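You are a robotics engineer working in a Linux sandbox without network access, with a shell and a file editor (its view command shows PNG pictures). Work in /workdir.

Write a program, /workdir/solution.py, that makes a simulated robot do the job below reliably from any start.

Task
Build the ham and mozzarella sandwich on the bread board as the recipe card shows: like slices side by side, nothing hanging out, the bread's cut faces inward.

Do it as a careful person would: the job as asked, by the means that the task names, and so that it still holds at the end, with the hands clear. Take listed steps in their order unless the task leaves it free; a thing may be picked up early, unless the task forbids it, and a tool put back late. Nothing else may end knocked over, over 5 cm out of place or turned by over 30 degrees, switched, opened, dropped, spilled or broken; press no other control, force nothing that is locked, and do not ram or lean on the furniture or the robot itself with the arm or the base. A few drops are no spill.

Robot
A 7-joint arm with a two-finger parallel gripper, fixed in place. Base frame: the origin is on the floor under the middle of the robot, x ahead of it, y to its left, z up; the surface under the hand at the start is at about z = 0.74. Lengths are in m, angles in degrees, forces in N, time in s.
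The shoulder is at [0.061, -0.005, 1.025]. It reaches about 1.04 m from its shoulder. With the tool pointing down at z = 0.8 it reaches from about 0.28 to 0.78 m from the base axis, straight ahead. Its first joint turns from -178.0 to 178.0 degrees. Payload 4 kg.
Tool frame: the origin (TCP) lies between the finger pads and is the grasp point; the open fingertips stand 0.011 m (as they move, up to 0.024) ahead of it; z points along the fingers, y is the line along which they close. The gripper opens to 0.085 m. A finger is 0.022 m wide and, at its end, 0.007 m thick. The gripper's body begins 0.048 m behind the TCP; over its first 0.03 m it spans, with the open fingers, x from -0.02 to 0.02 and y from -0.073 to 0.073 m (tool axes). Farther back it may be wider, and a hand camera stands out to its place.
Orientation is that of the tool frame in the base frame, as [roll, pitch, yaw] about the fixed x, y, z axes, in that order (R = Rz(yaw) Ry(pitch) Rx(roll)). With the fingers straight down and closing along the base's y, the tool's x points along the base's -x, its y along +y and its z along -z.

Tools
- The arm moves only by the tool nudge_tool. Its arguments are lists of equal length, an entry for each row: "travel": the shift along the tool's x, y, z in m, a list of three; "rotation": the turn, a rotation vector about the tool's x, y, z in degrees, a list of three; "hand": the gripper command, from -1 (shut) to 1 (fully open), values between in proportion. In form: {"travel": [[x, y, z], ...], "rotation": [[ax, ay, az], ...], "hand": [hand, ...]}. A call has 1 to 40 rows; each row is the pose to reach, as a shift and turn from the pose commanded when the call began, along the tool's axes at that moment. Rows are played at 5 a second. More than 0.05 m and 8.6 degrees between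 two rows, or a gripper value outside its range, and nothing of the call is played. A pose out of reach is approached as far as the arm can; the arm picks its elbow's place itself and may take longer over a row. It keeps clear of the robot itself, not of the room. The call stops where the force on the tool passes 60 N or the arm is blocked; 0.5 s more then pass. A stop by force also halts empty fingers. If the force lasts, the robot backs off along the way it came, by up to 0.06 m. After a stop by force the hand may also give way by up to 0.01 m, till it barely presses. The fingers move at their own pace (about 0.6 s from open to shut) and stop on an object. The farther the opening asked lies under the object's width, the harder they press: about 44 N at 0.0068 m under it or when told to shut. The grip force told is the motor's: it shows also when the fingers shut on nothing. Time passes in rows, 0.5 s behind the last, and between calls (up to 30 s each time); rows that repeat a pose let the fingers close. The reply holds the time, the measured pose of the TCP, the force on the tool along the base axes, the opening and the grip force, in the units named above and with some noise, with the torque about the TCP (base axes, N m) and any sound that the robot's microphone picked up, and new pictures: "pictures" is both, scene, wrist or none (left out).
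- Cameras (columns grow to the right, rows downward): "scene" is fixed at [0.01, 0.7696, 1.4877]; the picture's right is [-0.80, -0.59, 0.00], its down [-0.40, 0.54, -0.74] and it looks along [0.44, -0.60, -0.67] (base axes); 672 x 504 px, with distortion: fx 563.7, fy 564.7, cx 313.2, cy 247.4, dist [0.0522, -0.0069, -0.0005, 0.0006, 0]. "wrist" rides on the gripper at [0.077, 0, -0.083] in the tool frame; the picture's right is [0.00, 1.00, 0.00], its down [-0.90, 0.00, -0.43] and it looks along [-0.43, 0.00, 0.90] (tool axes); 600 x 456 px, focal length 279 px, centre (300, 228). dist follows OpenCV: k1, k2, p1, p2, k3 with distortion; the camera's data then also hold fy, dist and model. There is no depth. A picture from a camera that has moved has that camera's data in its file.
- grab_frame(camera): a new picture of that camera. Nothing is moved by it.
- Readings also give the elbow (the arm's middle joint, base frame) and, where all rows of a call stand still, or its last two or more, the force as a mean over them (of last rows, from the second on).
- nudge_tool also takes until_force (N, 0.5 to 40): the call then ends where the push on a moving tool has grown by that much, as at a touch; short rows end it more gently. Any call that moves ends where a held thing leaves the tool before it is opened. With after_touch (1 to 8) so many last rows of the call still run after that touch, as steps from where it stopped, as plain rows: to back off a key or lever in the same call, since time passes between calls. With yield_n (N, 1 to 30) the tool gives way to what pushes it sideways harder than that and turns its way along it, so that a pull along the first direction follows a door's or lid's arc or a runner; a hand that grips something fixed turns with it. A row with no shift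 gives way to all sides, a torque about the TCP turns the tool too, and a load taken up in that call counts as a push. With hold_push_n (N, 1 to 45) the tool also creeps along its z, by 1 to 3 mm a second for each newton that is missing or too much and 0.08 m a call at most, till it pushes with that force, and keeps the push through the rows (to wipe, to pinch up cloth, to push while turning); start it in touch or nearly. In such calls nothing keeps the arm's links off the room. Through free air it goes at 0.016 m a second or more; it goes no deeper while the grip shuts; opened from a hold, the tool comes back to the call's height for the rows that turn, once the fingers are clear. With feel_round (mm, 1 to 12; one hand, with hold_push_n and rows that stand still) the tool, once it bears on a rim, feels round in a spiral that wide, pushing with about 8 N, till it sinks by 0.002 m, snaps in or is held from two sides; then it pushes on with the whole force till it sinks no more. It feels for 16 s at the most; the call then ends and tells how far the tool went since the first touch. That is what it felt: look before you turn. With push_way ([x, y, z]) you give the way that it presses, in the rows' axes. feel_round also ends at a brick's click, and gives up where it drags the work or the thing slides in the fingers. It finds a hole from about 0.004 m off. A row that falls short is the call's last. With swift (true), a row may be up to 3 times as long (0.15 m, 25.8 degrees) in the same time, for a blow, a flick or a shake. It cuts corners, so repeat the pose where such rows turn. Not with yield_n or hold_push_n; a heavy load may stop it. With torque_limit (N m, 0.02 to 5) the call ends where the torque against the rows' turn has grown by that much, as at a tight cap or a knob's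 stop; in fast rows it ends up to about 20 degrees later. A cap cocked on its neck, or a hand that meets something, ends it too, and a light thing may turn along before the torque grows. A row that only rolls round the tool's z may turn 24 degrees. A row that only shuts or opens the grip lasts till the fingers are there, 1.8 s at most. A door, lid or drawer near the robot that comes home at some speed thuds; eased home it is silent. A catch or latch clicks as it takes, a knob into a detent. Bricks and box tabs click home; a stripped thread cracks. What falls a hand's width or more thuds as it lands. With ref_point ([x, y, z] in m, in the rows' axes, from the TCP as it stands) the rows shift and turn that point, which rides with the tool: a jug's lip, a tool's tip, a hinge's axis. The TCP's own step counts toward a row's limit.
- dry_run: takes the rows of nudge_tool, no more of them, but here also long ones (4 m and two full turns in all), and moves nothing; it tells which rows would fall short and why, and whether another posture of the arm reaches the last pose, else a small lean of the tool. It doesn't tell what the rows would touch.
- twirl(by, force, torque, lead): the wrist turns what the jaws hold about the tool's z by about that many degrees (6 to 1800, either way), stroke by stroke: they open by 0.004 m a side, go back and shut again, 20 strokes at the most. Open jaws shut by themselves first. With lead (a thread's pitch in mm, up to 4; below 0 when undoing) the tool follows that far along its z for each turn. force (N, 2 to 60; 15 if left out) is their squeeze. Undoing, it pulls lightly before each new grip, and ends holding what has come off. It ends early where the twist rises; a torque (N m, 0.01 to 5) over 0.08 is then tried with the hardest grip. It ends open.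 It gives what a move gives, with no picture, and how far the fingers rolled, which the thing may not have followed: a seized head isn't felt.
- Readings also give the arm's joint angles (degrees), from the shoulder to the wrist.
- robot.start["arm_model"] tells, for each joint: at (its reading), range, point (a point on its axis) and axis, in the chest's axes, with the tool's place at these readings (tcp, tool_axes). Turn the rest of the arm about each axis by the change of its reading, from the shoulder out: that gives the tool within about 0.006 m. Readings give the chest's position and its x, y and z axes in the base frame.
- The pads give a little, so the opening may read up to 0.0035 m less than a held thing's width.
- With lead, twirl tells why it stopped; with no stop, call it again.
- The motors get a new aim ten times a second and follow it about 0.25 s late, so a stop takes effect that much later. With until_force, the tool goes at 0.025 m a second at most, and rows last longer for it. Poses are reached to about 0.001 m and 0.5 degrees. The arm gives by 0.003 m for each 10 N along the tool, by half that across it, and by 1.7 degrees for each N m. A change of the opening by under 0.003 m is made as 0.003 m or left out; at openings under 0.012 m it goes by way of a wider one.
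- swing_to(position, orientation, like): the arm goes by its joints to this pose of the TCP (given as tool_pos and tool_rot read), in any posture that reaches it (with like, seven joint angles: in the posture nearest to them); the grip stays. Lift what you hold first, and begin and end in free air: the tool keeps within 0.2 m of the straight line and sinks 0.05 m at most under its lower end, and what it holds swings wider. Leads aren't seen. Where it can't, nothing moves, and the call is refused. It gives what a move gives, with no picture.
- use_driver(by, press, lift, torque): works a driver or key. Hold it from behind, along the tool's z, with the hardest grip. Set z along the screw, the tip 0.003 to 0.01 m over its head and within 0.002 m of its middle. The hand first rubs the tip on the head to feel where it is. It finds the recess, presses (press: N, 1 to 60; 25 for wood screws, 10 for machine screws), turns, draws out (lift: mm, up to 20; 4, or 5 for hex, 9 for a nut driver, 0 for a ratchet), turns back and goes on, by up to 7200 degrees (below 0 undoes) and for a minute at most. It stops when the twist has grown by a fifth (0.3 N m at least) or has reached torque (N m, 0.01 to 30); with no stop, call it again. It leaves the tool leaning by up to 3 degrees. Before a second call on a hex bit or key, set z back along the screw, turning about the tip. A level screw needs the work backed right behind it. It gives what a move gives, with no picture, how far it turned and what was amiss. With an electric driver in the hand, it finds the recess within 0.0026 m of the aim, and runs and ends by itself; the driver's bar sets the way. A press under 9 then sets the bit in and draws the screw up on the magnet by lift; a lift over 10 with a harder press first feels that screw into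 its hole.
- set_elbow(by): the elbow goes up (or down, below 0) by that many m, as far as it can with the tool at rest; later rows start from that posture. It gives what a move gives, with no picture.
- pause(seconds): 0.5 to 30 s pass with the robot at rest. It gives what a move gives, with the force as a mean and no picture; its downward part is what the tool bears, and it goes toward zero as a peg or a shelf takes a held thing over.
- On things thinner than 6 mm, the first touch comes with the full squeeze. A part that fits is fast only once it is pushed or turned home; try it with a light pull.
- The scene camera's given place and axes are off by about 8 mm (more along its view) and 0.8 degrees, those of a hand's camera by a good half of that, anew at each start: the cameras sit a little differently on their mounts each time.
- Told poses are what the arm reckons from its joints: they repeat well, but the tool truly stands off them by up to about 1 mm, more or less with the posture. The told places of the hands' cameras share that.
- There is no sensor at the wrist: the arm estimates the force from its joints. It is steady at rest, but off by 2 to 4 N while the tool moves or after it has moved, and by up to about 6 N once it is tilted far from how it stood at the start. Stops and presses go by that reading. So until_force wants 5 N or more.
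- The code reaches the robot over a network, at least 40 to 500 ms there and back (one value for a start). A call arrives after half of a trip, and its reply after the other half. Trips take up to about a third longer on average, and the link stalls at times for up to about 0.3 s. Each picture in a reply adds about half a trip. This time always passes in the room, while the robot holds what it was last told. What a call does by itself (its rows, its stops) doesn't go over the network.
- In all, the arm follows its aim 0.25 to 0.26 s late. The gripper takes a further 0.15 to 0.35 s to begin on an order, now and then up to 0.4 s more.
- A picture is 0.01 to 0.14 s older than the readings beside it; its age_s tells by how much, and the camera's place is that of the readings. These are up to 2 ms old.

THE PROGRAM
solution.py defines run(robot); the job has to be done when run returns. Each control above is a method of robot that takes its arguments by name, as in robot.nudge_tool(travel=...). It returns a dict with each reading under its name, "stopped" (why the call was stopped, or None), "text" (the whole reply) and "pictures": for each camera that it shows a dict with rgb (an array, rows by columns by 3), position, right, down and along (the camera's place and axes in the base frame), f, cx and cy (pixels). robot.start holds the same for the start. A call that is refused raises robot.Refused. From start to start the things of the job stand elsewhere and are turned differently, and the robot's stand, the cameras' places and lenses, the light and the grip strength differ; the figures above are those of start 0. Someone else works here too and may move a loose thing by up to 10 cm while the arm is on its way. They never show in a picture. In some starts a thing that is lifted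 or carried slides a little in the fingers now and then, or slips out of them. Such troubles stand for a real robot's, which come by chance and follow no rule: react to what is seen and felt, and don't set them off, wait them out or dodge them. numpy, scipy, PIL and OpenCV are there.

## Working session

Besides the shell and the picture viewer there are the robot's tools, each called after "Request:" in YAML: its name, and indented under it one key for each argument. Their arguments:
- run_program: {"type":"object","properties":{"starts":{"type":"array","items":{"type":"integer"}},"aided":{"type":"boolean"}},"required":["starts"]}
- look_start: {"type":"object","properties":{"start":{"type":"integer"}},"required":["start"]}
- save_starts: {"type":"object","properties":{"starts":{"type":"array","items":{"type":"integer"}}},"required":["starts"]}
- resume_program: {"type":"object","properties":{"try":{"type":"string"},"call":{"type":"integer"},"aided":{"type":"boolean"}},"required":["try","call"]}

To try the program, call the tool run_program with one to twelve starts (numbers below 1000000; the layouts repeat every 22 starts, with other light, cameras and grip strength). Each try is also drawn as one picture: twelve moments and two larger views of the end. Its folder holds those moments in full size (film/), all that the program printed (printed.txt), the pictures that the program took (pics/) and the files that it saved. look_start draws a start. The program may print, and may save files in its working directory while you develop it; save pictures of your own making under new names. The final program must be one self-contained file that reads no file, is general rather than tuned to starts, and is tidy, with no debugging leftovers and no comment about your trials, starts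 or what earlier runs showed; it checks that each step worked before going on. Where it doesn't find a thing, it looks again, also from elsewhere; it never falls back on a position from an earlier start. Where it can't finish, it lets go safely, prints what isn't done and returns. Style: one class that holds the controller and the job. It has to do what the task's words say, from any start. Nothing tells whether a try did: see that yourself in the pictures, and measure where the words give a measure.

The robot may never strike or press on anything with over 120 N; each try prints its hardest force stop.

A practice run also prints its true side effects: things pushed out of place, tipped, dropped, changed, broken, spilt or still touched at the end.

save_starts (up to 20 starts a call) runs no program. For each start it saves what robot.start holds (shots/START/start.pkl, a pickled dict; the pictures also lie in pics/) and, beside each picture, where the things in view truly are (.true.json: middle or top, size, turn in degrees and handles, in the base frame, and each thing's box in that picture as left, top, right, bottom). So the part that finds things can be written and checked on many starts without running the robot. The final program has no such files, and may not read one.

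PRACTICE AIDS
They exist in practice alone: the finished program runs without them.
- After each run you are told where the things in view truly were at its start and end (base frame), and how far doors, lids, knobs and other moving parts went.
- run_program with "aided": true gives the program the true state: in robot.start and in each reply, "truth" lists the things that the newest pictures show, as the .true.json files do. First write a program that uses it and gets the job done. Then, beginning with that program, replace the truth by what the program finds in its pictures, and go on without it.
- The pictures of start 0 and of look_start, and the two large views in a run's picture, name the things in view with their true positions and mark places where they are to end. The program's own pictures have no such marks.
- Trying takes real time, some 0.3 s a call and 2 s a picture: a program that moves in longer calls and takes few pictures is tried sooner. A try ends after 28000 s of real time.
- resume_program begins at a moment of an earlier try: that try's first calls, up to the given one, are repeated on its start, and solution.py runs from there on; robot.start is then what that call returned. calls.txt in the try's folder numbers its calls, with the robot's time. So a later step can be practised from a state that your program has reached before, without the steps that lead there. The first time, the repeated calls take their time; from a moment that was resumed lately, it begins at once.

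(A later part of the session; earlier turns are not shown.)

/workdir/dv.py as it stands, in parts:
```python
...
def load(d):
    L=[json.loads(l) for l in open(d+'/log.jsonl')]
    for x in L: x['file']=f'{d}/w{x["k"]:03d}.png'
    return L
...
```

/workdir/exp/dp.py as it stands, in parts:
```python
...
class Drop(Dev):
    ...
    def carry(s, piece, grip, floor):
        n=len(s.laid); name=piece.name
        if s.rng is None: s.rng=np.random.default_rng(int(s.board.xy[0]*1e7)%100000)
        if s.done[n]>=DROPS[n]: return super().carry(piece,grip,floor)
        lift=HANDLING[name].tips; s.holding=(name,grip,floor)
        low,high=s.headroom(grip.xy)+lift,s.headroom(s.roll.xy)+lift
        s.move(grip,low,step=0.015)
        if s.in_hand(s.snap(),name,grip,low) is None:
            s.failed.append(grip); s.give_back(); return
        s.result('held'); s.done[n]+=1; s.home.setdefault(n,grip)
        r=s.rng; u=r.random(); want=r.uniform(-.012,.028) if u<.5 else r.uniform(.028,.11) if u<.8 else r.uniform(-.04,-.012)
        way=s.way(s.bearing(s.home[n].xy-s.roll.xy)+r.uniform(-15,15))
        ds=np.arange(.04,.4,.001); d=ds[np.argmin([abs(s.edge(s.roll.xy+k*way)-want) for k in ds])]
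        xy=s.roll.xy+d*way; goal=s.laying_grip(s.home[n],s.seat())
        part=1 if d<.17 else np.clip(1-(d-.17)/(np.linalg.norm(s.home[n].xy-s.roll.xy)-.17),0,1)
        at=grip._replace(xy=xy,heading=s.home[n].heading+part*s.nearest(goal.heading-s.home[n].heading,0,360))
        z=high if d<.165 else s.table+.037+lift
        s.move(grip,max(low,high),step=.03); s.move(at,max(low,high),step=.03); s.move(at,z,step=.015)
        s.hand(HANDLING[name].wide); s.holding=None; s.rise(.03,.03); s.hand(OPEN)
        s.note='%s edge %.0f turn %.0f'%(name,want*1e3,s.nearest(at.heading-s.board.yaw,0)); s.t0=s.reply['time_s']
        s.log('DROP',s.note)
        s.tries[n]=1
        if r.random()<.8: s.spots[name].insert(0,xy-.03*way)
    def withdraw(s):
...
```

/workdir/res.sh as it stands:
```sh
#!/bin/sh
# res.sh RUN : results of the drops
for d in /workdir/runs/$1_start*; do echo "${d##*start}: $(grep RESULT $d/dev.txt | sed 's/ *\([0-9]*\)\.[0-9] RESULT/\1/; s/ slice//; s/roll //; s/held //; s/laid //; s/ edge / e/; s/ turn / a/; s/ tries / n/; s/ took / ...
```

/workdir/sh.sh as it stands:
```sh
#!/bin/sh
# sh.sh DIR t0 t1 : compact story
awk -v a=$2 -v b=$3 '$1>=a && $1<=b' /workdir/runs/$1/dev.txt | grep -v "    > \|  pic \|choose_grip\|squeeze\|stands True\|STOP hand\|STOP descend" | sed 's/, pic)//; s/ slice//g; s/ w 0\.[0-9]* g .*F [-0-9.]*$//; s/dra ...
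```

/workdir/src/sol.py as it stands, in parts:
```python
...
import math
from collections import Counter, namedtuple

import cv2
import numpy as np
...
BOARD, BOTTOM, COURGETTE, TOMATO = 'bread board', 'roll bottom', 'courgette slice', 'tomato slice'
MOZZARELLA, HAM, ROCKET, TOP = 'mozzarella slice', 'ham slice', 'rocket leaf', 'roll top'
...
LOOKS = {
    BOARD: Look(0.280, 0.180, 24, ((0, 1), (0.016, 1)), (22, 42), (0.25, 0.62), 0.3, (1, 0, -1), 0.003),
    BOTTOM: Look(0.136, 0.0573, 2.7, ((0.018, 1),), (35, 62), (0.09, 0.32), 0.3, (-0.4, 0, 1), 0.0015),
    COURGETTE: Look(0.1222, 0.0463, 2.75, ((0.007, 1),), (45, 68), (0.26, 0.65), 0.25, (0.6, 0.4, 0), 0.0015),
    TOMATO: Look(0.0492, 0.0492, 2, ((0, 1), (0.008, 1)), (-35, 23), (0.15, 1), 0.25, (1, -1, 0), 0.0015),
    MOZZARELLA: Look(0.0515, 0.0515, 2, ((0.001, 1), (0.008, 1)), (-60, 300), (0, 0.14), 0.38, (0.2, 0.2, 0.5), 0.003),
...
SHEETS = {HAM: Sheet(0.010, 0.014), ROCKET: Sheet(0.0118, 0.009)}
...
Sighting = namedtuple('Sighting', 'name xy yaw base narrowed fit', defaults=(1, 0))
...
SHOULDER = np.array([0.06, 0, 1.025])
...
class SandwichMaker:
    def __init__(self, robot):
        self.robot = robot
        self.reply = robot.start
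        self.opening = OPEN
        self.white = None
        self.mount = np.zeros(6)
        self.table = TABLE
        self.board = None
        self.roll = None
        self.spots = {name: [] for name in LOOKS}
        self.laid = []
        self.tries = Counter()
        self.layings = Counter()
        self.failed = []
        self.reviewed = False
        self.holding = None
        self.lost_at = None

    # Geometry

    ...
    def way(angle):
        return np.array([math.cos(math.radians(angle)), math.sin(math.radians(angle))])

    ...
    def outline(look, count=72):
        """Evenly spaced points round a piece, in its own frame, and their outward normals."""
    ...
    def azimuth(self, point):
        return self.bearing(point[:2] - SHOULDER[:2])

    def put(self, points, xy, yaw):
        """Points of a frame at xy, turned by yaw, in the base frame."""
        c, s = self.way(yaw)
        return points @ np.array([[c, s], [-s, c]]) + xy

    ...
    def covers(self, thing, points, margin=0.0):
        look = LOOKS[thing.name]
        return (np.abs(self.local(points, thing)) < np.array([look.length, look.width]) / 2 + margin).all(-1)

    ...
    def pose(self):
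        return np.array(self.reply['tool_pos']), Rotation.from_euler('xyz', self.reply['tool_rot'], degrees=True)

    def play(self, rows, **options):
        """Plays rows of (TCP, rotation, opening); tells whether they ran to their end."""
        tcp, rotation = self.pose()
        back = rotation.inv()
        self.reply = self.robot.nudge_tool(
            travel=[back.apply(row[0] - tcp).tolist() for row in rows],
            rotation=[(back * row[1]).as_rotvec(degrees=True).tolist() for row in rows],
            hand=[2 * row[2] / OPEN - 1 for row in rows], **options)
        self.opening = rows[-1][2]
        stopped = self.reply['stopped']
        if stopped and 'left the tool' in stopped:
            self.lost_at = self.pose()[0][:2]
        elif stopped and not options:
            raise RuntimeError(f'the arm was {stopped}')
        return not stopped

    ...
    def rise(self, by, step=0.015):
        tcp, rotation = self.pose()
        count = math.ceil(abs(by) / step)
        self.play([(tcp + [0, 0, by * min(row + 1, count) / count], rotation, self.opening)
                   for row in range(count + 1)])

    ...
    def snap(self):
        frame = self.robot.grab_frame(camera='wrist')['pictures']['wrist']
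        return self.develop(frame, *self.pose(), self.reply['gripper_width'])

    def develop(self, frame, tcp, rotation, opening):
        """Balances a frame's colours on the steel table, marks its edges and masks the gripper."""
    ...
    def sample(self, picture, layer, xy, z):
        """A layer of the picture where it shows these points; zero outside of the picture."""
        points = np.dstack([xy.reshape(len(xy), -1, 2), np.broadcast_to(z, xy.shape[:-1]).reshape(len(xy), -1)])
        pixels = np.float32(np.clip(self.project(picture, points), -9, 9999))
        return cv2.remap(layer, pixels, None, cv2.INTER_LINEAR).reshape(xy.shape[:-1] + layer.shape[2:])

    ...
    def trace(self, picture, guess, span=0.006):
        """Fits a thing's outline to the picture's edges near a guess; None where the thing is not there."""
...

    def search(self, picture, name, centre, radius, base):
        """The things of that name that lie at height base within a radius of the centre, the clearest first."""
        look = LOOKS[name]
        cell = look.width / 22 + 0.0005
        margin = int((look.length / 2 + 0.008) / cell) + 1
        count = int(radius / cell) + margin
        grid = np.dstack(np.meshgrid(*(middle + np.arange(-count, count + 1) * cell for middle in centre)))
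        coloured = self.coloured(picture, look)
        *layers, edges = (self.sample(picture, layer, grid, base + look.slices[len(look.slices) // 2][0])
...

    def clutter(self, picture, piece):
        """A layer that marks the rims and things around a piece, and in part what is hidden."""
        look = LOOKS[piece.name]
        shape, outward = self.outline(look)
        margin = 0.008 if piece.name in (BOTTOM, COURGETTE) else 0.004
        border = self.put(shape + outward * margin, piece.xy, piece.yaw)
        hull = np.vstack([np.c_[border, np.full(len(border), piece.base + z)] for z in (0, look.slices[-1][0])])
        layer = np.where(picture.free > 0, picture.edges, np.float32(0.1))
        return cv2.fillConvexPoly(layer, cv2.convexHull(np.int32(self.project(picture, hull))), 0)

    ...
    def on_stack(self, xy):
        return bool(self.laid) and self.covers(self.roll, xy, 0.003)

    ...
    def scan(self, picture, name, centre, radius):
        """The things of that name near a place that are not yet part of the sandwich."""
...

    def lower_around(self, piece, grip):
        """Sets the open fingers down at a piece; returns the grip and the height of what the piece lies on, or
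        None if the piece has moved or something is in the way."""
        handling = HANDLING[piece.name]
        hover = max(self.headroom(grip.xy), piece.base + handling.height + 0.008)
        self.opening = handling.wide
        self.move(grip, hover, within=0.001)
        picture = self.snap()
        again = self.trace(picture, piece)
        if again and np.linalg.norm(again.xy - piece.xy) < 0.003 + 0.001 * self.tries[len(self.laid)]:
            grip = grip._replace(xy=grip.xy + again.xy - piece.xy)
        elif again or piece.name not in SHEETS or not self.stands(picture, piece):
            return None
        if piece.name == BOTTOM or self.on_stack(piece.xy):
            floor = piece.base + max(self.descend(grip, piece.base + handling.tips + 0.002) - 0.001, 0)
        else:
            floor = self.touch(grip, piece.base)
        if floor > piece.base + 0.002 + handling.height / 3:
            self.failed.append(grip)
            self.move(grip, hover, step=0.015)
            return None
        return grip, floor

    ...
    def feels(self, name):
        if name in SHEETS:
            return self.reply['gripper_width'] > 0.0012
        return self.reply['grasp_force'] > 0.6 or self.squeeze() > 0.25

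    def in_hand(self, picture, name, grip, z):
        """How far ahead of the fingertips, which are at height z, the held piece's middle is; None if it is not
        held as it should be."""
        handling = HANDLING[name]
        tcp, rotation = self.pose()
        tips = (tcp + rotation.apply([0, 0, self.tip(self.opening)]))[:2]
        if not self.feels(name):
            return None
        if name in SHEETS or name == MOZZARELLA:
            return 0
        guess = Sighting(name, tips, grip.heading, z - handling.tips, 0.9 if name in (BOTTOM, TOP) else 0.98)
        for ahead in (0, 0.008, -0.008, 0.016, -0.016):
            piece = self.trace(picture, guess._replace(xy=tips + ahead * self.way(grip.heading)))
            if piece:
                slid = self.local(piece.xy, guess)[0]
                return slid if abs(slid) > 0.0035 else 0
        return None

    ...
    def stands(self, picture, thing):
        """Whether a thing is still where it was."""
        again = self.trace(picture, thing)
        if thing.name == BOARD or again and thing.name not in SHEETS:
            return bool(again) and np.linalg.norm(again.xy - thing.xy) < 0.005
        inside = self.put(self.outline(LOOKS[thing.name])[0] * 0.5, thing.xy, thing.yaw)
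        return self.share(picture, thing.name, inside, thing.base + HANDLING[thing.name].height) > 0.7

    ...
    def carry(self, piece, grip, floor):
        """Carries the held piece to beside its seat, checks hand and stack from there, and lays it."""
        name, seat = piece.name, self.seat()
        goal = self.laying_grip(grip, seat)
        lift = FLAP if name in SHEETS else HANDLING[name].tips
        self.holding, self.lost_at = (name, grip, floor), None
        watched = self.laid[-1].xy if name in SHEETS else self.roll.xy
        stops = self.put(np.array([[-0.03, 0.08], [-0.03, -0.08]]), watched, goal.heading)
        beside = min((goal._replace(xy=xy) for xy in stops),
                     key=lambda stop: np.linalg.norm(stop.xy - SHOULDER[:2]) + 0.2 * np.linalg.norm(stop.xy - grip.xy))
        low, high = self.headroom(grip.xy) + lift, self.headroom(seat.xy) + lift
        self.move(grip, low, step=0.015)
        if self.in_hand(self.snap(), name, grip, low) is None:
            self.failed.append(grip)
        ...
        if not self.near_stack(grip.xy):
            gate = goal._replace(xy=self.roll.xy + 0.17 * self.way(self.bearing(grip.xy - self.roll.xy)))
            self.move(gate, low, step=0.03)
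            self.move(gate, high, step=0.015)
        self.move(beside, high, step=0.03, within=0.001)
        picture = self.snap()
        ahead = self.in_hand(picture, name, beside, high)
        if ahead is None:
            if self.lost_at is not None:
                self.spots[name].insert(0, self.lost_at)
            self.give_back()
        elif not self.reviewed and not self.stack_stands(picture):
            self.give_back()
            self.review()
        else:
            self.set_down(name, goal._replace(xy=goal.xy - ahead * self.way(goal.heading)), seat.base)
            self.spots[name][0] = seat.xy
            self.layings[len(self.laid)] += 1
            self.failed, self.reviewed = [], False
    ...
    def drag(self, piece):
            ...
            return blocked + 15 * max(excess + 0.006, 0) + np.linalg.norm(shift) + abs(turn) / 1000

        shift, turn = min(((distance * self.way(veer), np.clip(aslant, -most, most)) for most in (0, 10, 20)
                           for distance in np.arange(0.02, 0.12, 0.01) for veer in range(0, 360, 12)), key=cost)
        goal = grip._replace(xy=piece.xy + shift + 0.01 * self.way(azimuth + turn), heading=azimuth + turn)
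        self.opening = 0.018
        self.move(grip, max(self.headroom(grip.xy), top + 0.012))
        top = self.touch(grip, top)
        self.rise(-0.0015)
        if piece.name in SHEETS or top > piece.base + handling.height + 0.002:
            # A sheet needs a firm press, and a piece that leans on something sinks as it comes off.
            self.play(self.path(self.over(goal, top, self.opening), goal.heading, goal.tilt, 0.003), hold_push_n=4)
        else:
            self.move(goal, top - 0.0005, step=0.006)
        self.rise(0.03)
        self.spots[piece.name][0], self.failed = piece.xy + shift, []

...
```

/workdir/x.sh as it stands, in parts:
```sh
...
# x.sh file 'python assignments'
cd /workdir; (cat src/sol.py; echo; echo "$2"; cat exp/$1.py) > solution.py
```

View /workdir/my/a.png

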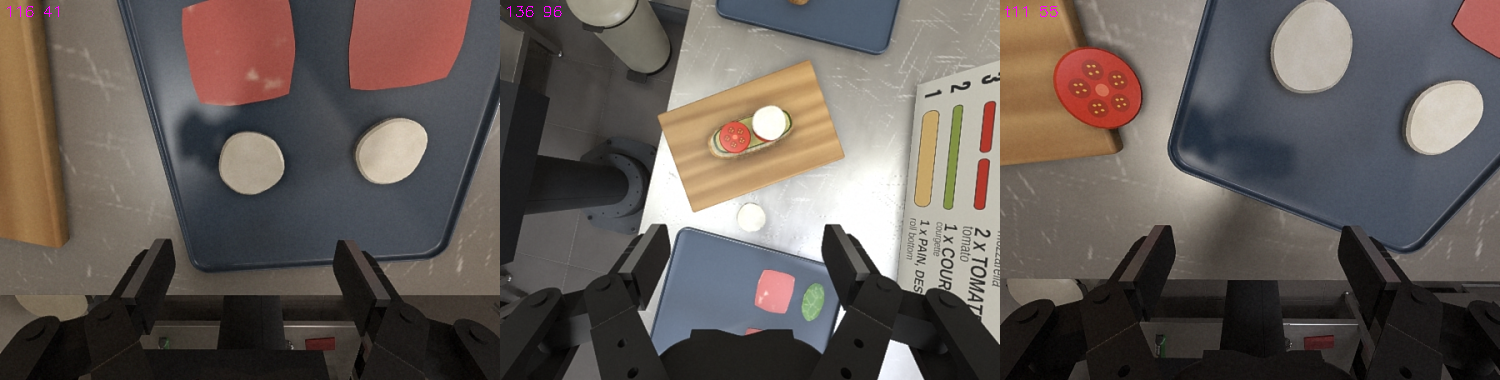

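```bash
cd /workdir && python3 - <<'E'
p='src/sol.py'; s=open(p).read()
def rep(a,b):
    global s
    assert s.count(a)==1,(a,s.count(a)); s=s.replace(a,b)
i=s.index("    def search(self"); j=s.index("    def clutter(self")
s=s[:i]+'''    def guesses(self, picture, name, centre, radius, base, cell):
        """The poses near the centre, on a grid of that cell size, at which the colours best match the named thing."""
        look = LOOKS[name]
        margin = int((look.length / 2 + 0.008) / cell) + 1
        count = int(radius / cell) + margin
        grid = np.dstack(np.meshgrid(*(middle + np.arange(-count, count + 1) * cell for middle in centre)))
        coloured = self.coloured(picture, look)
        *layers, edges = (self.sample(picture, layer, grid, base + look.slices[len(look.slices) // 2][0])
                          for layer in (coloured, picture.free, coloured * picture.hsv[..., 1], picture.edges))
        yaws = range(0, 180, 10 if look.length > look.width else 180)
        shape, outward = self.outline(look)
        scores = []
        for yaw in yaws:
            body, ring = np.zeros((2, 2 * margin + 1, 2 * margin + 1), np.float32)
            for mask, points in ((body, shape), (ring, shape + outward * 0.007)):
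                cv2.fillConvexPoly(mask, np.int32(np.round(self.put(points, 0, yaw) / cell + margin)), 1)
            (inside, seen, depth), (around, seen_around, depth_around) = (
                [cv2.matchTemplate(layer, mask / mask.sum(), cv2.TM_CCORR) for layer in layers]
                for mask in (body, ring - body))
            # The same colour round about counts against a match, unless it is paler there, like wood under crust.
            deeper = np.clip(depth / np.maximum(inside, 0.01) - depth_around / np.maximum(around, 0.01), 0, 0.15)
            scores.append(inside / np.maximum(seen, 0.7) - (0.7 - 4.5 * deeper) * around / np.maximum(seen_around, 0.3))
            if name == MOZZARELLA:
                # On the steel it stands out by its rim alone.
                rim = body - cv2.erode(body, None)
                scores[-1] += 1.5 * inside * cv2.matchTemplate(cv2.dilate(edges, None), rim / rim.sum(), cv2.TM_CCORR)
        score, turn = np.max(scores, 0), np.argmax(scores, 0)
        for _ in range(8):
            row, column = np.unravel_index(score.argmax(), score.shape)
            if score[row, column] < 0.4:
                return
            yield Sighting(name, grid[row + margin, column + margin], yaws[turn[row, column]], base)
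            cv2.circle(score, (int(column), int(row)), int(0.7 * look.width / cell), 0, -1)

    def search(self, picture, name, centre, radius, base):
        """The things of that name that lie at height base within a radius of the centre, the clearest first."""
        width = LOOKS[name].width
        cell, found = width / 22 + 0.0005, []
        for guess in self.guesses(picture, name, centre, radius, base, cell):
            # A long piece that has slipped and leans on board or stack looks narrower.
            leaning = name in (BOTTOM, COURGETTE, TOP) and self.board and self.covers(self.board, guess.xy, 0.04)
            for narrowed in (1, 0.87, 0.75) if leaning and not self.on_stack(guess.xy) else (1,):
                sighting = self.trace(picture, guess._replace(narrowed=narrowed), 0.003 + 1.5 * cell)
                if sighting and sighting.fit > (0.8 if name == MOZZARELLA else 0.68):
                    found.append(sighting)
                    break
        found.sort(key=lambda sighting: -sighting.fit)
        return [sighting for rank, sighting in enumerate(found)
                if all(np.linalg.norm(sighting.xy - clearer.xy) > 0.6 * width for clearer in found[:rank])]

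'''+s[j:]
rep('''        picture = self.snap()
        again = self.trace(picture, piece)
        if again and np.linalg.norm(again.xy - piece.xy) < 0.003 + 0.001 * self.tries[len(self.laid)]:
            grip = grip._replace(xy=grip.xy + again.xy - piece.xy)
        elif again or piece.name not in SHEETS or not self.stands(picture, piece):
            return None
''','''        shift = self.recheck(self.snap(), piece, 0.004)
        if shift is None:
            return None
        grip = grip._replace(xy=grip.xy + shift)
''')
rep('''    def lower_around(self, piece, grip):
''','''    def recheck(self, picture, piece, within):
        """By how much a second look corrects a piece's place; None if it has moved. A piece that is rumpled or
        leans looks different from each side, so less is asked of it with each try."""
        again, tries = self.trace(picture, piece), self.tries[len(self.laid)]
        if again:
            return again.xy - piece.xy if np.linalg.norm(again.xy - piece.xy) < within * tries else None
        return np.zeros(2) if (piece.name in SHEETS or tries > 2) and self.stands(picture, piece) else None

    def lower_around(self, piece, grip):
''')
rep('''        again = self.trace(picture, piece)
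        if not again and piece.name not in SHEETS or again and np.linalg.norm(again.xy - piece.xy) > 0.008:
            return
''','''        if self.recheck(picture, piece, 0.008) is None:
            return
''')
rep('''        guess = Sighting(name, tips, grip.heading, z - handling.tips, 0.9 if name in (BOTTOM, TOP) else 0.98)
        for ahead in (0, 0.008, -0.008, 0.016, -0.016):
            piece = self.trace(picture, guess._replace(xy=tips + ahead * self.way(grip.heading)))
''','''        guess = Sighting(name, tips, grip.heading, z - handling.tips, 0.9 if name in (BOTTOM, TOP) else 0.98)
        for raised, ahead in product((0, 0.011), (0, 0.008, -0.008, 0.016, -0.016)):
            piece = self.trace(picture, guess._replace(xy=tips + ahead * self.way(grip.heading),
                                                       base=guess.base + raised))
''')
rep("from collections import Counter, namedtuple\n","from collections import Counter, namedtuple\nfrom itertools import product\n")
rep("        self.lost_at = None\n\n","\n")
rep('''        if stopped and 'left the tool' in stopped:
            self.lost_at = self.pose()[0][:2]
        elif stopped and not options:
''','''        if stopped and not options and 'left the tool' not in stopped:
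''')
rep("self.holding, self.lost_at = (name, grip, floor), None","self.holding = name, grip, floor")
rep('''            if self.lost_at is not None:
                self.spots[name].insert(0, self.lost_at)
''','''            if not self.feels(name):
                self.spots[name][:0] = beside.xy, (beside.xy + grip.xy) / 2
''')
rep('''        self.rise(-0.0015)
        if piece.name in SHEETS or top > piece.base + handling.height + 0.002:
''','''        leans = top > piece.base + handling.height + 0.002
        if not leans:
            self.rise(-0.0015)
        if leans or piece.name in SHEETS:
''')
open(p,'w').write(s)
E
grep -n "lost_at" src/*.py exp/dp.py | grep -v "sol_0"; awk 'length>120' src/sol.py
cat > t13.py <<'E'
import sys,glob,json,cv2,numpy as np,importlib.util,collections
from multiprocessing import Pool
from scipy.spatial.transform import Rotation
def mod(p):
    spec=importlib.util.spec_from_file_location('m',p); m=importlib.util.module_from_spec(spec); spec.loader.exec_module(m); return m
M=[mod('src/sol_052.py'),mod('src/sol.py')]; cv2.setNumThreads(1)
class R: start={}
def one(d):
    o=[]
    for m in M:
        s=m.SandwichMaker(R); G=[]
        for f in sorted(glob.glob(d+'/pics/*_wrist.json'))[1:9]:
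            c=json.load(open(f)); c['rgb']=cv2.imread(f[:-4]+'png')[:,:,::-1].copy()
            A=np.array([c['right'],c['down'],c['along']]); T=np.array([[0,1,0],[-.9,0,-.43],[-.43,0,.9]]); Rm=Rotation.from_matrix(A.T@T)
            tcp=np.array(c['position'])-Rm.apply([.077,0,-.083]); pic=s.develop(c,tcp,Rm,.085)
            spot=m.SHOULDER[:2]+.56*s.way(s.azimuth(tcp))
            for t in s.scan(pic,m.MOZZARELLA,spot,.36):
                g=[g for g in G if np.linalg.norm(g[0].xy-t.xy)<.03]
                g[0].append(t) if g else G.append([t])
        o.append(''.join(map(str,sorted((len(g) for g in G),reverse=True))))
    return d[14:]+':'+'>'.join(o)
if __name__=='__main__':
    print(*Pool(2).map(one,[d for r in sys.argv[1:] for d in sorted(glob.glob(f'runs/{r}*'))]))
E
python3 t13.py 052 051 042 035 031 030
```

```text
132:43>53 133:54>54 134:32>32 135:44>33 136:54>44 137:54>541 138:651>55 139:541>541 140:54>54 141:33>43 142:5411>5411 110:431>43 111:43>54 112:32>32 113:44>33 114:44>44 115:43>54 116:65>55 117:541>541 100:44>44 101:32>32 102:54>44 103:43>43 104:54>54 105:54>54 106:54>54 107:54>44 108:54>44 109:43>43 13:33>32 15:43>43 17:43>54 18:43>54 19:55>44 20:55>44 21:43>43 6:65>55 10:541>54 12:44>44 13:33>32 15:43>43 3:44>43 6:65>55 8:54>54 9:33>43 1:44>44 11:54>44 14:54>44 16:44>44 5:54>541 7:44>541
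```

```bash
cd /workdir; sed -i 's/if r.random()<.8: s.spots\[name\].insert(0,xy-.03\*way)/s.spots[name][:0]=s.roll.xy+.085*way,(s.roll.xy+.085*way+s.home[n].xy)\/2/' exp/dp.py; (cat src/sol.py; echo; cat src/dev.py; cat exp/dp.py) > solution.py; python3 -c "import solution"
```

```text
(no output)
```

Request:
run_program:
  starts: [136,0,7,1,5,12,17,20]
  aided: true

```text
start 136: the program ran to its end; ended at 720 s after 523 calls; force stops 0; side effects: none; picture: runs/054_start136/film.png
truly, at the start (base frame, m): roll bottom middle [0.524, 0.534, 0.753], turned -91.0 degrees; courgette slice middle [0.694, 0.532, 0.747], turned -91.0 degrees; tomato slice middle [0.537, -0.037, 0.748], turned -41.0 degrees; tomato slice middle [0.535, -0.145, 0.748], turned 9.0 degrees; mozzarella slice middle [0.61, -0.038, 0.749]; mozzarella slice middle [0.608, -0.146, 0.749]; ham slice middle [0.687, -0.04, 0.745], its own corners [[0.661, -0.007, 0.745], [0.659, -0.071, 0.745], [0.715, -0.073, 0.745], [0.716, -0.008, 0.745]], 100% lying open; ham slice middle [0.685, -0.148, 0.745], its own corners [[0.658, -0.115, 0.745], [0.657, -0.179, 0.745], [0.712, -0.18, 0.745], [0.714, -0.116, 0.745]], 100% lying open; rocket leaf middle [0.757, -0.041, 0.745], its own corners [[0.745, -0.017, 0.745], [0.744, -0.065, 0.745], [0.77, -0.066, 0.745], [0.771, -0.017, 0.745]], 100% lying open; rocket leaf middle [0.755, -0.149, 0.745], its own corners [[0.742, -0.124, 0.746], [0.742, -0.173, 0.746], [0.767, -0.174, 0.746], [0.769, -0.125, 0.746]], 100% lying open; roll top middle [0.609, 0.533, 0.756], turned -91.0 degrees; bread board middle [0.659, 0.214, 0.748], turned 32.0 degrees; blue platter middle [0.649, -0.093, 0.745], turned -91.0 degrees
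truly, at the end (base frame, m): roll bottom middle [0.567, 0.218, 0.765], turned -149.0 degrees; courgette slice middle [0.567, 0.218, 0.778], turned -149.0 degrees; tomato slice middle [0.592, 0.234, 0.785], turned 76.0 degrees; tomato slice middle [0.541, 0.203, 0.785], turned 156.0 degrees; mozzarella slice middle [0.541, 0.201, 0.794]; mozzarella slice middle [0.59, 0.233, 0.793]; ham slice middle [0.687, -0.04, 0.745], its own corners [[0.661, -0.007, 0.745], [0.659, -0.071, 0.745], [0.715, -0.073, 0.745], [0.716, -0.008, 0.745]], 100% lying open; ham slice middle [0.685, -0.148, 0.745], its own corners [[0.658, -0.115, 0.745], [0.657, -0.179, 0.745], [0.712, -0.18, 0.745], [0.714, -0.116, 0.745]], 100% lying open; rocket leaf middle [0.757, -0.041, 0.745], its own corners [[0.745, -0.017, 0.745], [0.744, -0.065, 0.745], [0.77, -0.066, 0.745], [0.771, -0.017, 0.745]], 100% lying open; rocket leaf middle [0.755, -0.149, 0.745], its own corners [[0.742, -0.124, 0.746], [0.742, -0.173, 0.746], [0.767, -0.174, 0.746], [0.769, -0.125, 0.746]], 100% lying open; roll top middle [0.502, 0.369, 0.752], turned 161.0 degrees; bread board middle [0.571, 0.22, 0.748], turned 31.0 degrees; blue platter middle [0.649, -0.093, 0.745], turned -91.0 degrees
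Stopped: no roll top is to be found. Not laid: roll top.

start 0: the program ran to its end; ended at 788 s after 607 calls; force stops 0; side effects: none; picture: runs/054_start0/film.png
truly, at the start (base frame, m): roll bottom middle [0.453, 0.522, 0.753], turned -83.0 degrees; courgette slice middle [0.622, 0.543, 0.747], turned -83.0 degrees; tomato slice middle [0.435, -0.015, 0.748], turned -51.0 degrees; tomato slice middle [0.415, -0.121, 0.748], turned -1.0 degrees; mozzarella slice middle [0.506, -0.028, 0.749]; mozzarella slice middle [0.487, -0.134, 0.749]; ham slice middle [0.583, -0.043, 0.745], its own corners [[0.562, -0.006, 0.745], [0.55, -0.069, 0.745], [0.604, -0.08, 0.745], [0.616, -0.016, 0.745]], 100% lying open; ham slice middle [0.562, -0.149, 0.745], its own corners [[0.541, -0.112, 0.745], [0.53, -0.175, 0.745], [0.583, -0.185, 0.745], [0.596, -0.122, 0.745]], 100% lying open; rocket leaf middle [0.651, -0.056, 0.745], its own corners [[0.643, -0.03, 0.745], [0.634, -0.077, 0.745], [0.66, -0.083, 0.745], [0.669, -0.034, 0.745]], 100% lying open; rocket leaf middle [0.631, -0.162, 0.745], its own corners [[0.623, -0.135, 0.746], [0.614, -0.183, 0.746], [0.639, -0.188, 0.746], [0.649, -0.14, 0.746]], 100% lying open; roll top middle [0.537, 0.533, 0.756], turned -83.0 degrees; bread board middle [0.538, 0.229, 0.748], turned 86.0 degrees; blue platter middle [0.536, -0.089, 0.745], turned -101.0 degrees
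truly, at the end (base frame, m): roll bottom middle [0.539, 0.239, 0.765], turned -94.0 degrees; courgette slice middle [0.539, 0.239, 0.778], turned -93.0 degrees; tomato slice middle [0.54, 0.267, 0.785], turned 38.0 degrees; tomato slice middle [0.537, 0.212, 0.785], turned 103.0 degrees; mozzarella slice middle [0.54, 0.268, 0.794]; mozzarella slice middle [0.539, 0.191, 0.794]; ham slice middle [0.583, -0.043, 0.745], its own corners [[0.562, -0.006, 0.745], [0.55, -0.069, 0.745], [0.604, -0.08, 0.745], [0.616, -0.016, 0.745]], 100% lying open; ham slice middle [0.562, -0.149, 0.745], its own corners [[0.541, -0.112, 0.745], [0.53, -0.175, 0.745], [0.583, -0.185, 0.745], [0.596, -0.122, 0.745]], 100% lying open; rocket leaf middle [0.651, -0.056, 0.745], its own corners [[0.643, -0.03, 0.745], [0.634, -0.077, 0.745], [0.66, -0.083, 0.745], [0.669, -0.034, 0.745]], 100% lying open; rocket leaf middle [0.631, -0.162, 0.745], its own corners [[0.623, -0.135, 0.746], [0.614, -0.183, 0.746], [0.639, -0.188, 0.746], [0.649, -0.14, 0.746]], 100% lying open; roll top middle [0.539, 0.237, 0.811], turned -93.0 degrees; bread board middle [0.538, 0.229, 0.748], turned 86.0 degrees; blue platter middle [0.536, -0.089, 0.745], turned -101.0 degrees; recipe card middle [0.859, 0.201, 0.873], turned -88.0 degrees; blue platter middle [0.557, 0.535, 0.745], turned -83.0 degrees
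The sandwich is built.

start 7: the program ran to its end; ended at 899 s after 533 calls; force stops 0; side effects: none; picture: runs/054_start7/film.png
truly, at the start (base frame, m): roll bottom middle [0.491, 0.578, 0.753], turned -101.0 degrees; courgette slice middle [0.658, 0.545, 0.747], turned -101.0 degrees; tomato slice middle [0.469, -0.076, 0.748], turned -30.0 degrees; tomato slice middle [0.487, -0.182, 0.748], turned 20.0 degrees; mozzarella slice middle [0.54, -0.063, 0.749]; mozzarella slice middle [0.559, -0.17, 0.749]; ham slice middle [0.617, -0.05, 0.745], its own corners [[0.584, -0.024, 0.745], [0.595, -0.086, 0.745], [0.65, -0.078, 0.745], [0.639, -0.014, 0.745]], 100% lying open; ham slice middle [0.635, -0.157, 0.745], its own corners [[0.602, -0.129, 0.745], [0.614, -0.193, 0.745], [0.667, -0.184, 0.745], [0.657, -0.12, 0.745]], 100% lying open; rocket leaf middle [0.686, -0.039, 0.745], its own corners [[0.669, -0.017, 0.745], [0.677, -0.065, 0.745], [0.703, -0.061, 0.745], [0.695, -0.012, 0.745]], 100% lying open; rocket leaf middle [0.704, -0.145, 0.745], its own corners [[0.687, -0.123, 0.746], [0.696, -0.171, 0.746], [0.721, -0.167, 0.746], [0.713, -0.118, 0.746]], 100% lying open; roll top middle [0.575, 0.561, 0.756], turned -101.0 degrees; bread board middle [0.583, 0.237, 0.748], turned -95.0 degrees; blue platter middle [0.59, -0.11, 0.745], turned -80.0 degrees
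truly, at the end (base frame, m): roll bottom middle [0.585, 0.251, 0.765], turned -97.0 degrees; ham slice middle [0.616, -0.059, 0.745], its own corners [[0.583, -0.032, 0.745], [0.595, -0.095, 0.745], [0.649, -0.086, 0.745], [0.638, -0.022, 0.745]], 100% lying open; ham slice middle [0.635, -0.165, 0.745], its own corners [[0.602, -0.138, 0.745], [0.614, -0.201, 0.745], [0.668, -0.191, 0.745], [0.657, -0.128, 0.745]], 100% lying open; rocket leaf middle [0.685, -0.046, 0.745], its own corners [[0.668, -0.025, 0.745], [0.677, -0.072, 0.745], [0.702, -0.068, 0.745], [0.694, -0.02, 0.745]], 100% lying open; roll top middle [0.585, 0.253, 0.811], turned -97.0 degrees; bread board middle [0.583, 0.237, 0.748], turned -95.0 degrees; blue platter middle [0.589, -0.118, 0.745], turned -80.0 degrees
The sandwich is built.

start 1: the program ran to its end; ended at 1598 s after 960 calls; force stops 0; side effects: none; picture: runs/054_start1/film.png
truly, at the start (base frame, m): roll bottom middle [0.453, 0.498, 0.753], turned -69.0 degrees; courgette slice middle [0.611, 0.558, 0.747], turned -69.0 degrees; tomato slice middle [0.449, -0.052, 0.748], turned -52.0 degrees; tomato slice middle [0.426, -0.158, 0.748], turned -2.0 degrees; mozzarella slice middle [0.519, -0.067, 0.749]; mozzarella slice middle [0.497, -0.173, 0.749]; ham slice middle [0.595, -0.083, 0.745], its own corners [[0.575, -0.046, 0.745], [0.562, -0.109, 0.745], [0.616, -0.12, 0.745], [0.63, -0.057, 0.745]], 100% lying open; ham slice middle [0.573, -0.189, 0.745], its own corners [[0.552, -0.151, 0.745], [0.54, -0.214, 0.745], [0.593, -0.225, 0.745], [0.607, -0.163, 0.745]], 100% lying open; rocket leaf middle [0.664, -0.098, 0.745], its own corners [[0.656, -0.071, 0.745], [0.646, -0.119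, 0.745], [0.672, -0.124, 0.745], [0.682, -0.076, 0.745]], 100% lying open; rocket leaf middle [0.642, -0.203, 0.745], its own corners [[0.634, -0.176, 0.746], [0.624, -0.224, 0.746], [0.649, -0.229, 0.746], [0.66, -0.182, 0.746]], 100% lying open; roll top middle [0.532, 0.528, 0.756], turned -69.0 degrees; bread board middle [0.575, 0.195, 0.748], turned -95.0 degrees
truly, at the end (base frame, m): roll bottom middle [0.603, 0.195, 0.765], turned -124.0 degrees; courgette slice middle [0.556, 0.225, 0.759], turned -124.0 degrees; tomato slice middle [0.449, -0.052, 0.748], turned -52.0 degrees; tomato slice middle [0.426, -0.158, 0.748], turned -2.0 degrees; mozzarella slice middle [0.519, -0.067, 0.749]; mozzarella slice middle [0.497, -0.173, 0.749]; ham slice middle [0.595, -0.083, 0.745], its own corners [[0.575, -0.046, 0.745], [0.562, -0.109, 0.745], [0.616, -0.12, 0.745], [0.63, -0.057, 0.745]], 100% lying open; ham slice middle [0.573, -0.189, 0.745], its own corners [[0.552, -0.151, 0.745], [0.54, -0.214, 0.745], [0.593, -0.225, 0.745], [0.607, -0.163, 0.745]], 100% lying open; rocket leaf middle [0.664, -0.098, 0.745], its own corners [[0.656, -0.071, 0.745], [0.646, -0.119, 0.745], [0.672, -0.124, 0.745], [0.682, -0.076, 0.745]], 100% lying open; rocket leaf middle [0.642, -0.203, 0.745], its own corners [[0.634, -0.176, 0.746], [0.624, -0.224, 0.746], [0.649, -0.229, 0.746], [0.66, -0.182, 0.746]], 100% lying open; roll top middle [0.482, 0.518, 0.756], turned -75.0 degrees; bread board middle [0.575, 0.195, 0.748], turned -95.0 degrees; blue platter middle [0.548, -0.128, 0.745], turned -102.0 degrees; recipe card middle [0.877, 0.247, 0.873], turned -86.0 degrees; blue platter middle [0.551, 0.535, 0.745], turned -69.0 degrees
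Stopped: the courgette slice will not come to lie on its seat. Not laid: courgette slice, tomato slice, tomato slice, mozzarella slice, mozzarella slice, roll top.

start 5: the program ran to its end; ended at 878 s after 645 calls; force stops 0; side effects: none; picture: runs/054_start5/film.png
truly, at the start (base frame, m): roll bottom middle [0.493, 0.551, 0.753], turned -84.0 degrees; courgette slice middle [0.662, 0.569, 0.747], turned -84.0 degrees; tomato slice middle [0.452, -0.063, 0.748], turned -34.0 degrees; tomato slice middle [0.464, -0.17, 0.748], turned 16.0 degrees; mozzarella slice middle [0.524, -0.055, 0.749]; mozzarella slice middle [0.536, -0.162, 0.749]; ham slice middle [0.601, -0.046, 0.745], its own corners [[0.57, -0.018, 0.745], [0.577, -0.081, 0.745], [0.632, -0.076, 0.745], [0.626, -0.011, 0.745]], 100% lying open; ham slice middle [0.613, -0.154, 0.745], its own corners [[0.581, -0.124, 0.745], [0.589, -0.188, 0.745], [0.644, -0.182, 0.745], [0.637, -0.118, 0.745]], 100% lying open; rocket leaf middle [0.671, -0.039, 0.745], its own corners [[0.655, -0.016, 0.745], [0.661, -0.064, 0.745], [0.686, -0.062, 0.745], [0.681, -0.013, 0.745]], 100% lying open; rocket leaf middle [0.683, -0.146, 0.745], its own corners [[0.667, -0.123, 0.746], [0.672, -0.171, 0.746], [0.698, -0.169, 0.746], [0.693, -0.12, 0.746]], 100% lying open; roll top middle [0.578, 0.56, 0.756], turned -84.0 degrees; bread board middle [0.549, 0.232, 0.748], turned -95.0 degrees; blue platter middle [0.57, -0.104, 0.745], turned -84.0 degrees
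truly, at the end (base frame, m): roll bottom middle [0.55, 0.241, 0.765], turned -94.0 degrees; courgette slice middle [0.55, 0.239, 0.778], turned -94.0 degrees; tomato slice middle [0.552, 0.267, 0.785], turned 12.0 degrees; tomato slice middle [0.548, 0.215, 0.785], turned -146.0 degrees; mozzarella slice middle [0.554, 0.28, 0.794]; ham slice middle [0.601, -0.046, 0.745], its own corners [[0.57, -0.018, 0.745], [0.577, -0.081, 0.745], [0.632, -0.076, 0.745], [0.626, -0.011, 0.745]], 100% lying open; ham slice middle [0.613, -0.154, 0.745], its own corners [[0.581, -0.124, 0.745], [0.589, -0.188, 0.745], [0.644, -0.182, 0.745], [0.637, -0.118, 0.745]], 100% lying open; rocket leaf middle [0.671, -0.039, 0.745], its own corners [[0.655, -0.016, 0.745], [0.661, -0.064, 0.745], [0.686, -0.062, 0.745], [0.681, -0.013, 0.745]], 100% lying open; roll top middle [0.556, 0.245, 0.811], turned -93.0 degrees; bread board middle [0.549, 0.232, 0.748], turned -95.0 degrees; blue platter middle [0.57, -0.104, 0.745], turned -84.0 degrees
The sandwich is built.

start 12: the program ran to its end; ended at 1132 s after 725 calls; force stops 0; side effects: none; picture: runs/054_start12/film.png
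truly, at the start (base frame, m): roll bottom middle [0.369, 0.488, 0.753], turned -90.0 degrees; courgette slice middle [0.539, 0.488, 0.747], turned -90.0 degrees; tomato slice middle [0.426, -0.1, 0.748], turned -37.0 degrees; tomato slice middle [0.431, -0.208, 0.748], turned 13.0 degrees; mozzarella slice middle [0.498, -0.096, 0.749]; mozzarella slice middle [0.503, -0.205, 0.749]; ham slice middle [0.576, -0.093, 0.745], its own corners [[0.547, -0.062, 0.745], [0.55, -0.126, 0.745], [0.605, -0.124, 0.745], [0.602, -0.059, 0.745]], 100% lying open; ham slice middle [0.58, -0.201, 0.745], its own corners [[0.551, -0.17, 0.745], [0.554, -0.234, 0.745], [0.609, -0.232, 0.745], [0.607, -0.167, 0.745]], 100% lying open; rocket leaf middle [0.646, -0.09, 0.745], its own corners [[0.632, -0.066, 0.745], [0.634, -0.115, 0.745], [0.66, -0.114, 0.745], [0.658, -0.065, 0.745]], 100% lying open; rocket leaf middle [0.65, -0.198, 0.745], its own corners [[0.636, -0.174, 0.746], [0.639, -0.223, 0.746], [0.664, -0.222, 0.746], [0.662, -0.173, 0.746]], 100% lying open; roll top middle [0.454, 0.488, 0.756], turned -90.0 degrees; bread board middle [0.505, 0.148, 0.748], turned 172.0 degrees; blue platter middle [0.541, -0.149, 0.745], turned -87.0 degrees
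truly, at the end (base frame, m): roll bottom middle [0.506, 0.147, 0.765], turned 172.0 degrees; courgette slice middle [0.503, 0.147, 0.778], turned 172.0 degrees; tomato slice middle [0.477, 0.151, 0.785], turned -107.0 degrees; tomato slice middle [0.534, 0.143, 0.785], turned -59.0 degrees; mozzarella slice middle [0.534, 0.143, 0.794]; mozzarella slice middle [0.478, 0.152, 0.794]; ham slice middle [0.576, -0.093, 0.745], its own corners [[0.547, -0.062, 0.745], [0.55, -0.126, 0.745], [0.605, -0.124, 0.745], [0.602, -0.059, 0.745]], 100% lying open; ham slice middle [0.58, -0.201, 0.745], its own corners [[0.551, -0.17, 0.745], [0.554, -0.234, 0.745], [0.609, -0.232, 0.745], [0.607, -0.167, 0.745]], 100% lying open; rocket leaf middle [0.646, -0.09, 0.745], its own corners [[0.632, -0.066, 0.745], [0.634, -0.115, 0.745], [0.66, -0.114, 0.745], [0.658, -0.065, 0.745]], 100% lying open; rocket leaf middle [0.65, -0.198, 0.745], its own corners [[0.636, -0.174, 0.746], [0.639, -0.223, 0.746], [0.664, -0.222, 0.746], [0.663, -0.173, 0.746]], 100% lying open; roll top middle [0.503, 0.147, 0.811], turned 172.0 degrees; bread board middle [0.505, 0.148, 0.748], turned 172.0 degrees; recipe card middle [0.829, 0.232, 0.873], turned -94.0 degrees; blue platter middle [0.541, -0.149, 0.745], turned -87.0 degrees; blue platter middle [0.476, 0.474, 0.745], turned -90.0 degrees
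The sandwich is built.

start 17: the program ran to its end; ended at 986 s after 693 calls; force stops 0; side effects: none; picture: runs/054_start17/film.png
truly, at the start (base frame, m): roll bottom middle [0.469, 0.55, 0.753], turned -100.0 degrees; courgette slice middle [0.636, 0.521, 0.747], turned -100.0 degrees; tomato slice middle [0.455, -0.013, 0.748], turned -42.0 degrees; tomato slice middle [0.451, -0.121, 0.748], turned 8.0 degrees; mozzarella slice middle [0.527, -0.016, 0.749]; mozzarella slice middle [0.523, -0.124, 0.749]; ham slice middle [0.605, -0.02, 0.745], its own corners [[0.579, 0.014, 0.745], [0.576, -0.05, 0.745], [0.632, -0.053, 0.745], [0.634, 0.012, 0.745]], 100% lying open; ham slice middle [0.601, -0.127, 0.745], its own corners [[0.574, -0.094, 0.745], [0.572, -0.158, 0.745], [0.626, -0.16, 0.745], [0.63, -0.096, 0.745]], 100% lying open; rocket leaf middle [0.675, -0.022, 0.745], its own corners [[0.663, 0.002, 0.745], [0.661, -0.046, 0.745], [0.687, -0.048, 0.745], [0.689, 0.002, 0.745]], 100% lying open; rocket leaf middle [0.67, -0.13, 0.745], its own corners [[0.658, -0.105, 0.746], [0.657, -0.154, 0.746], [0.682, -0.155, 0.746], [0.685, -0.106, 0.746]], 100% lying open; roll top middle [0.552, 0.536, 0.756], turned -100.0 degrees; bread board middle [0.515, 0.231, 0.748], turned 171.0 degrees; blue platter middle [0.566, -0.072, 0.745], turned -92.0 degrees
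truly, at the end (base frame, m): roll bottom middle [0.512, 0.23, 0.765], turned 171.0 degrees; courgette slice middle [0.51, 0.231, 0.778], turned 171.0 degrees; tomato slice middle [0.488, 0.234, 0.785], turned 34.0 degrees; tomato slice middle [0.539, 0.226, 0.785], turned -75.0 degrees; mozzarella slice middle [0.483, 0.235, 0.794]; mozzarella slice middle [0.542, 0.225, 0.794]; ham slice middle [0.605, -0.018, 0.745], its own corners [[0.579, 0.015, 0.745], [0.576, -0.049, 0.745], [0.631, -0.052, 0.745], [0.635, 0.013, 0.745]], 100% lying open; ham slice middle [0.6, -0.126, 0.745], its own corners [[0.573, -0.092, 0.745], [0.571, -0.157, 0.745], [0.625, -0.159, 0.745], [0.629, -0.095, 0.745]], 100% lying open; rocket leaf middle [0.675, -0.022, 0.745], its own corners [[0.663, 0.003, 0.745], [0.661, -0.045, 0.745], [0.687, -0.047, 0.745], [0.689, 0.003, 0.745]], 100% lying open; rocket leaf middle [0.67, -0.129, 0.745], its own corners [[0.658, -0.104, 0.746], [0.656, -0.153, 0.746], [0.681, -0.154, 0.746], [0.684, -0.105, 0.746]], 100% lying open; roll top middle [0.51, 0.23, 0.811], turned 171.0 degrees; bread board middle [0.515, 0.23, 0.748], turned 171.0 degrees; blue platter middle [0.565, -0.07, 0.745], turned -93.0 degrees
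The sandwich is built.

start 20: the program ran to its end; ended at 942 s after 571 calls; force stops 0; side effects: none; picture: runs/054_start20/film.png
truly, at the start (base frame, m): roll bottom middle [0.505, 0.512, 0.753], turned -98.0 degrees; courgette slice middle [0.673, 0.49, 0.747], turned -98.0 degrees; tomato slice middle [0.509, -0.005, 0.748], turned -47.0 degrees; tomato slice middle [0.496, -0.112, 0.748], turned 3.0 degrees; mozzarella slice middle [0.581, -0.014, 0.749]; mozzarella slice middle [0.568, -0.121, 0.749]; ham slice middle [0.658, -0.023, 0.745], its own corners [[0.634, 0.012, 0.745], [0.627, -0.052, 0.745], [0.682, -0.059, 0.745], [0.69, 0.005, 0.745]], 100% lying open; ham slice middle [0.645, -0.131, 0.745], its own corners [[0.621, -0.095, 0.745], [0.614, -0.159, 0.745], [0.668, -0.165, 0.745], [0.676, -0.102, 0.745]], 100% lying open; rocket leaf middle [0.727, -0.032, 0.745], its own corners [[0.718, -0.006, 0.745], [0.712, -0.055, 0.745], [0.737, -0.058, 0.745], [0.743, -0.009, 0.745]], 100% lying open; rocket leaf middle [0.714, -0.139, 0.745], its own corners [[0.704, -0.113, 0.746], [0.698, -0.162, 0.746], [0.724, -0.165, 0.746], [0.73, -0.116, 0.746]], 100% lying open; roll top middle [0.589, 0.501, 0.756], turned -98.0 degrees; bread board middle [0.549, 0.195, 0.748], turned 4.0 degrees; blue platter middle [0.615, -0.072, 0.745], turned -97.0 degrees
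truly, at the end (base frame, m): roll bottom middle [0.549, 0.195, 0.765], turned -176.0 degrees; courgette slice middle [0.549, 0.195, 0.778], turned -177.0 degrees; tomato slice middle [0.519, 0.194, 0.785], turned -33.0 degrees; ham slice middle [0.658, -0.023, 0.745], its own corners [[0.634, 0.012, 0.745], [0.627, -0.052, 0.745], [0.682, -0.059, 0.745], [0.69, 0.005, 0.745]], 100% lying open; ham slice middle [0.645, -0.131, 0.745], its own corners [[0.621, -0.095, 0.745], [0.614, -0.159, 0.745], [0.668, -0.165, 0.745], [0.676, -0.102, 0.745]], 100% lying open; rocket leaf middle [0.727, -0.032, 0.745], its own corners [[0.718, -0.006, 0.745], [0.712, -0.055, 0.745], [0.737, -0.058, 0.745], [0.743, -0.009, 0.745]], 100% lying open; rocket leaf middle [0.714, -0.139, 0.745], its own corners [[0.704, -0.113, 0.746], [0.698, -0.162, 0.746], [0.724, -0.165, 0.746], [0.73, -0.116, 0.746]], 100% lying open; roll top middle [0.548, 0.195, 0.811], turned -175.0 degrees; bread board middle [0.549, 0.195, 0.748], turned 4.0 degrees; blue platter middle [0.615, -0.072, 0.745], turned -97.0 degrees; blue platter middle [0.609, 0.498, 0.745], turned -98.0 degrees
The sandwich is built.
```

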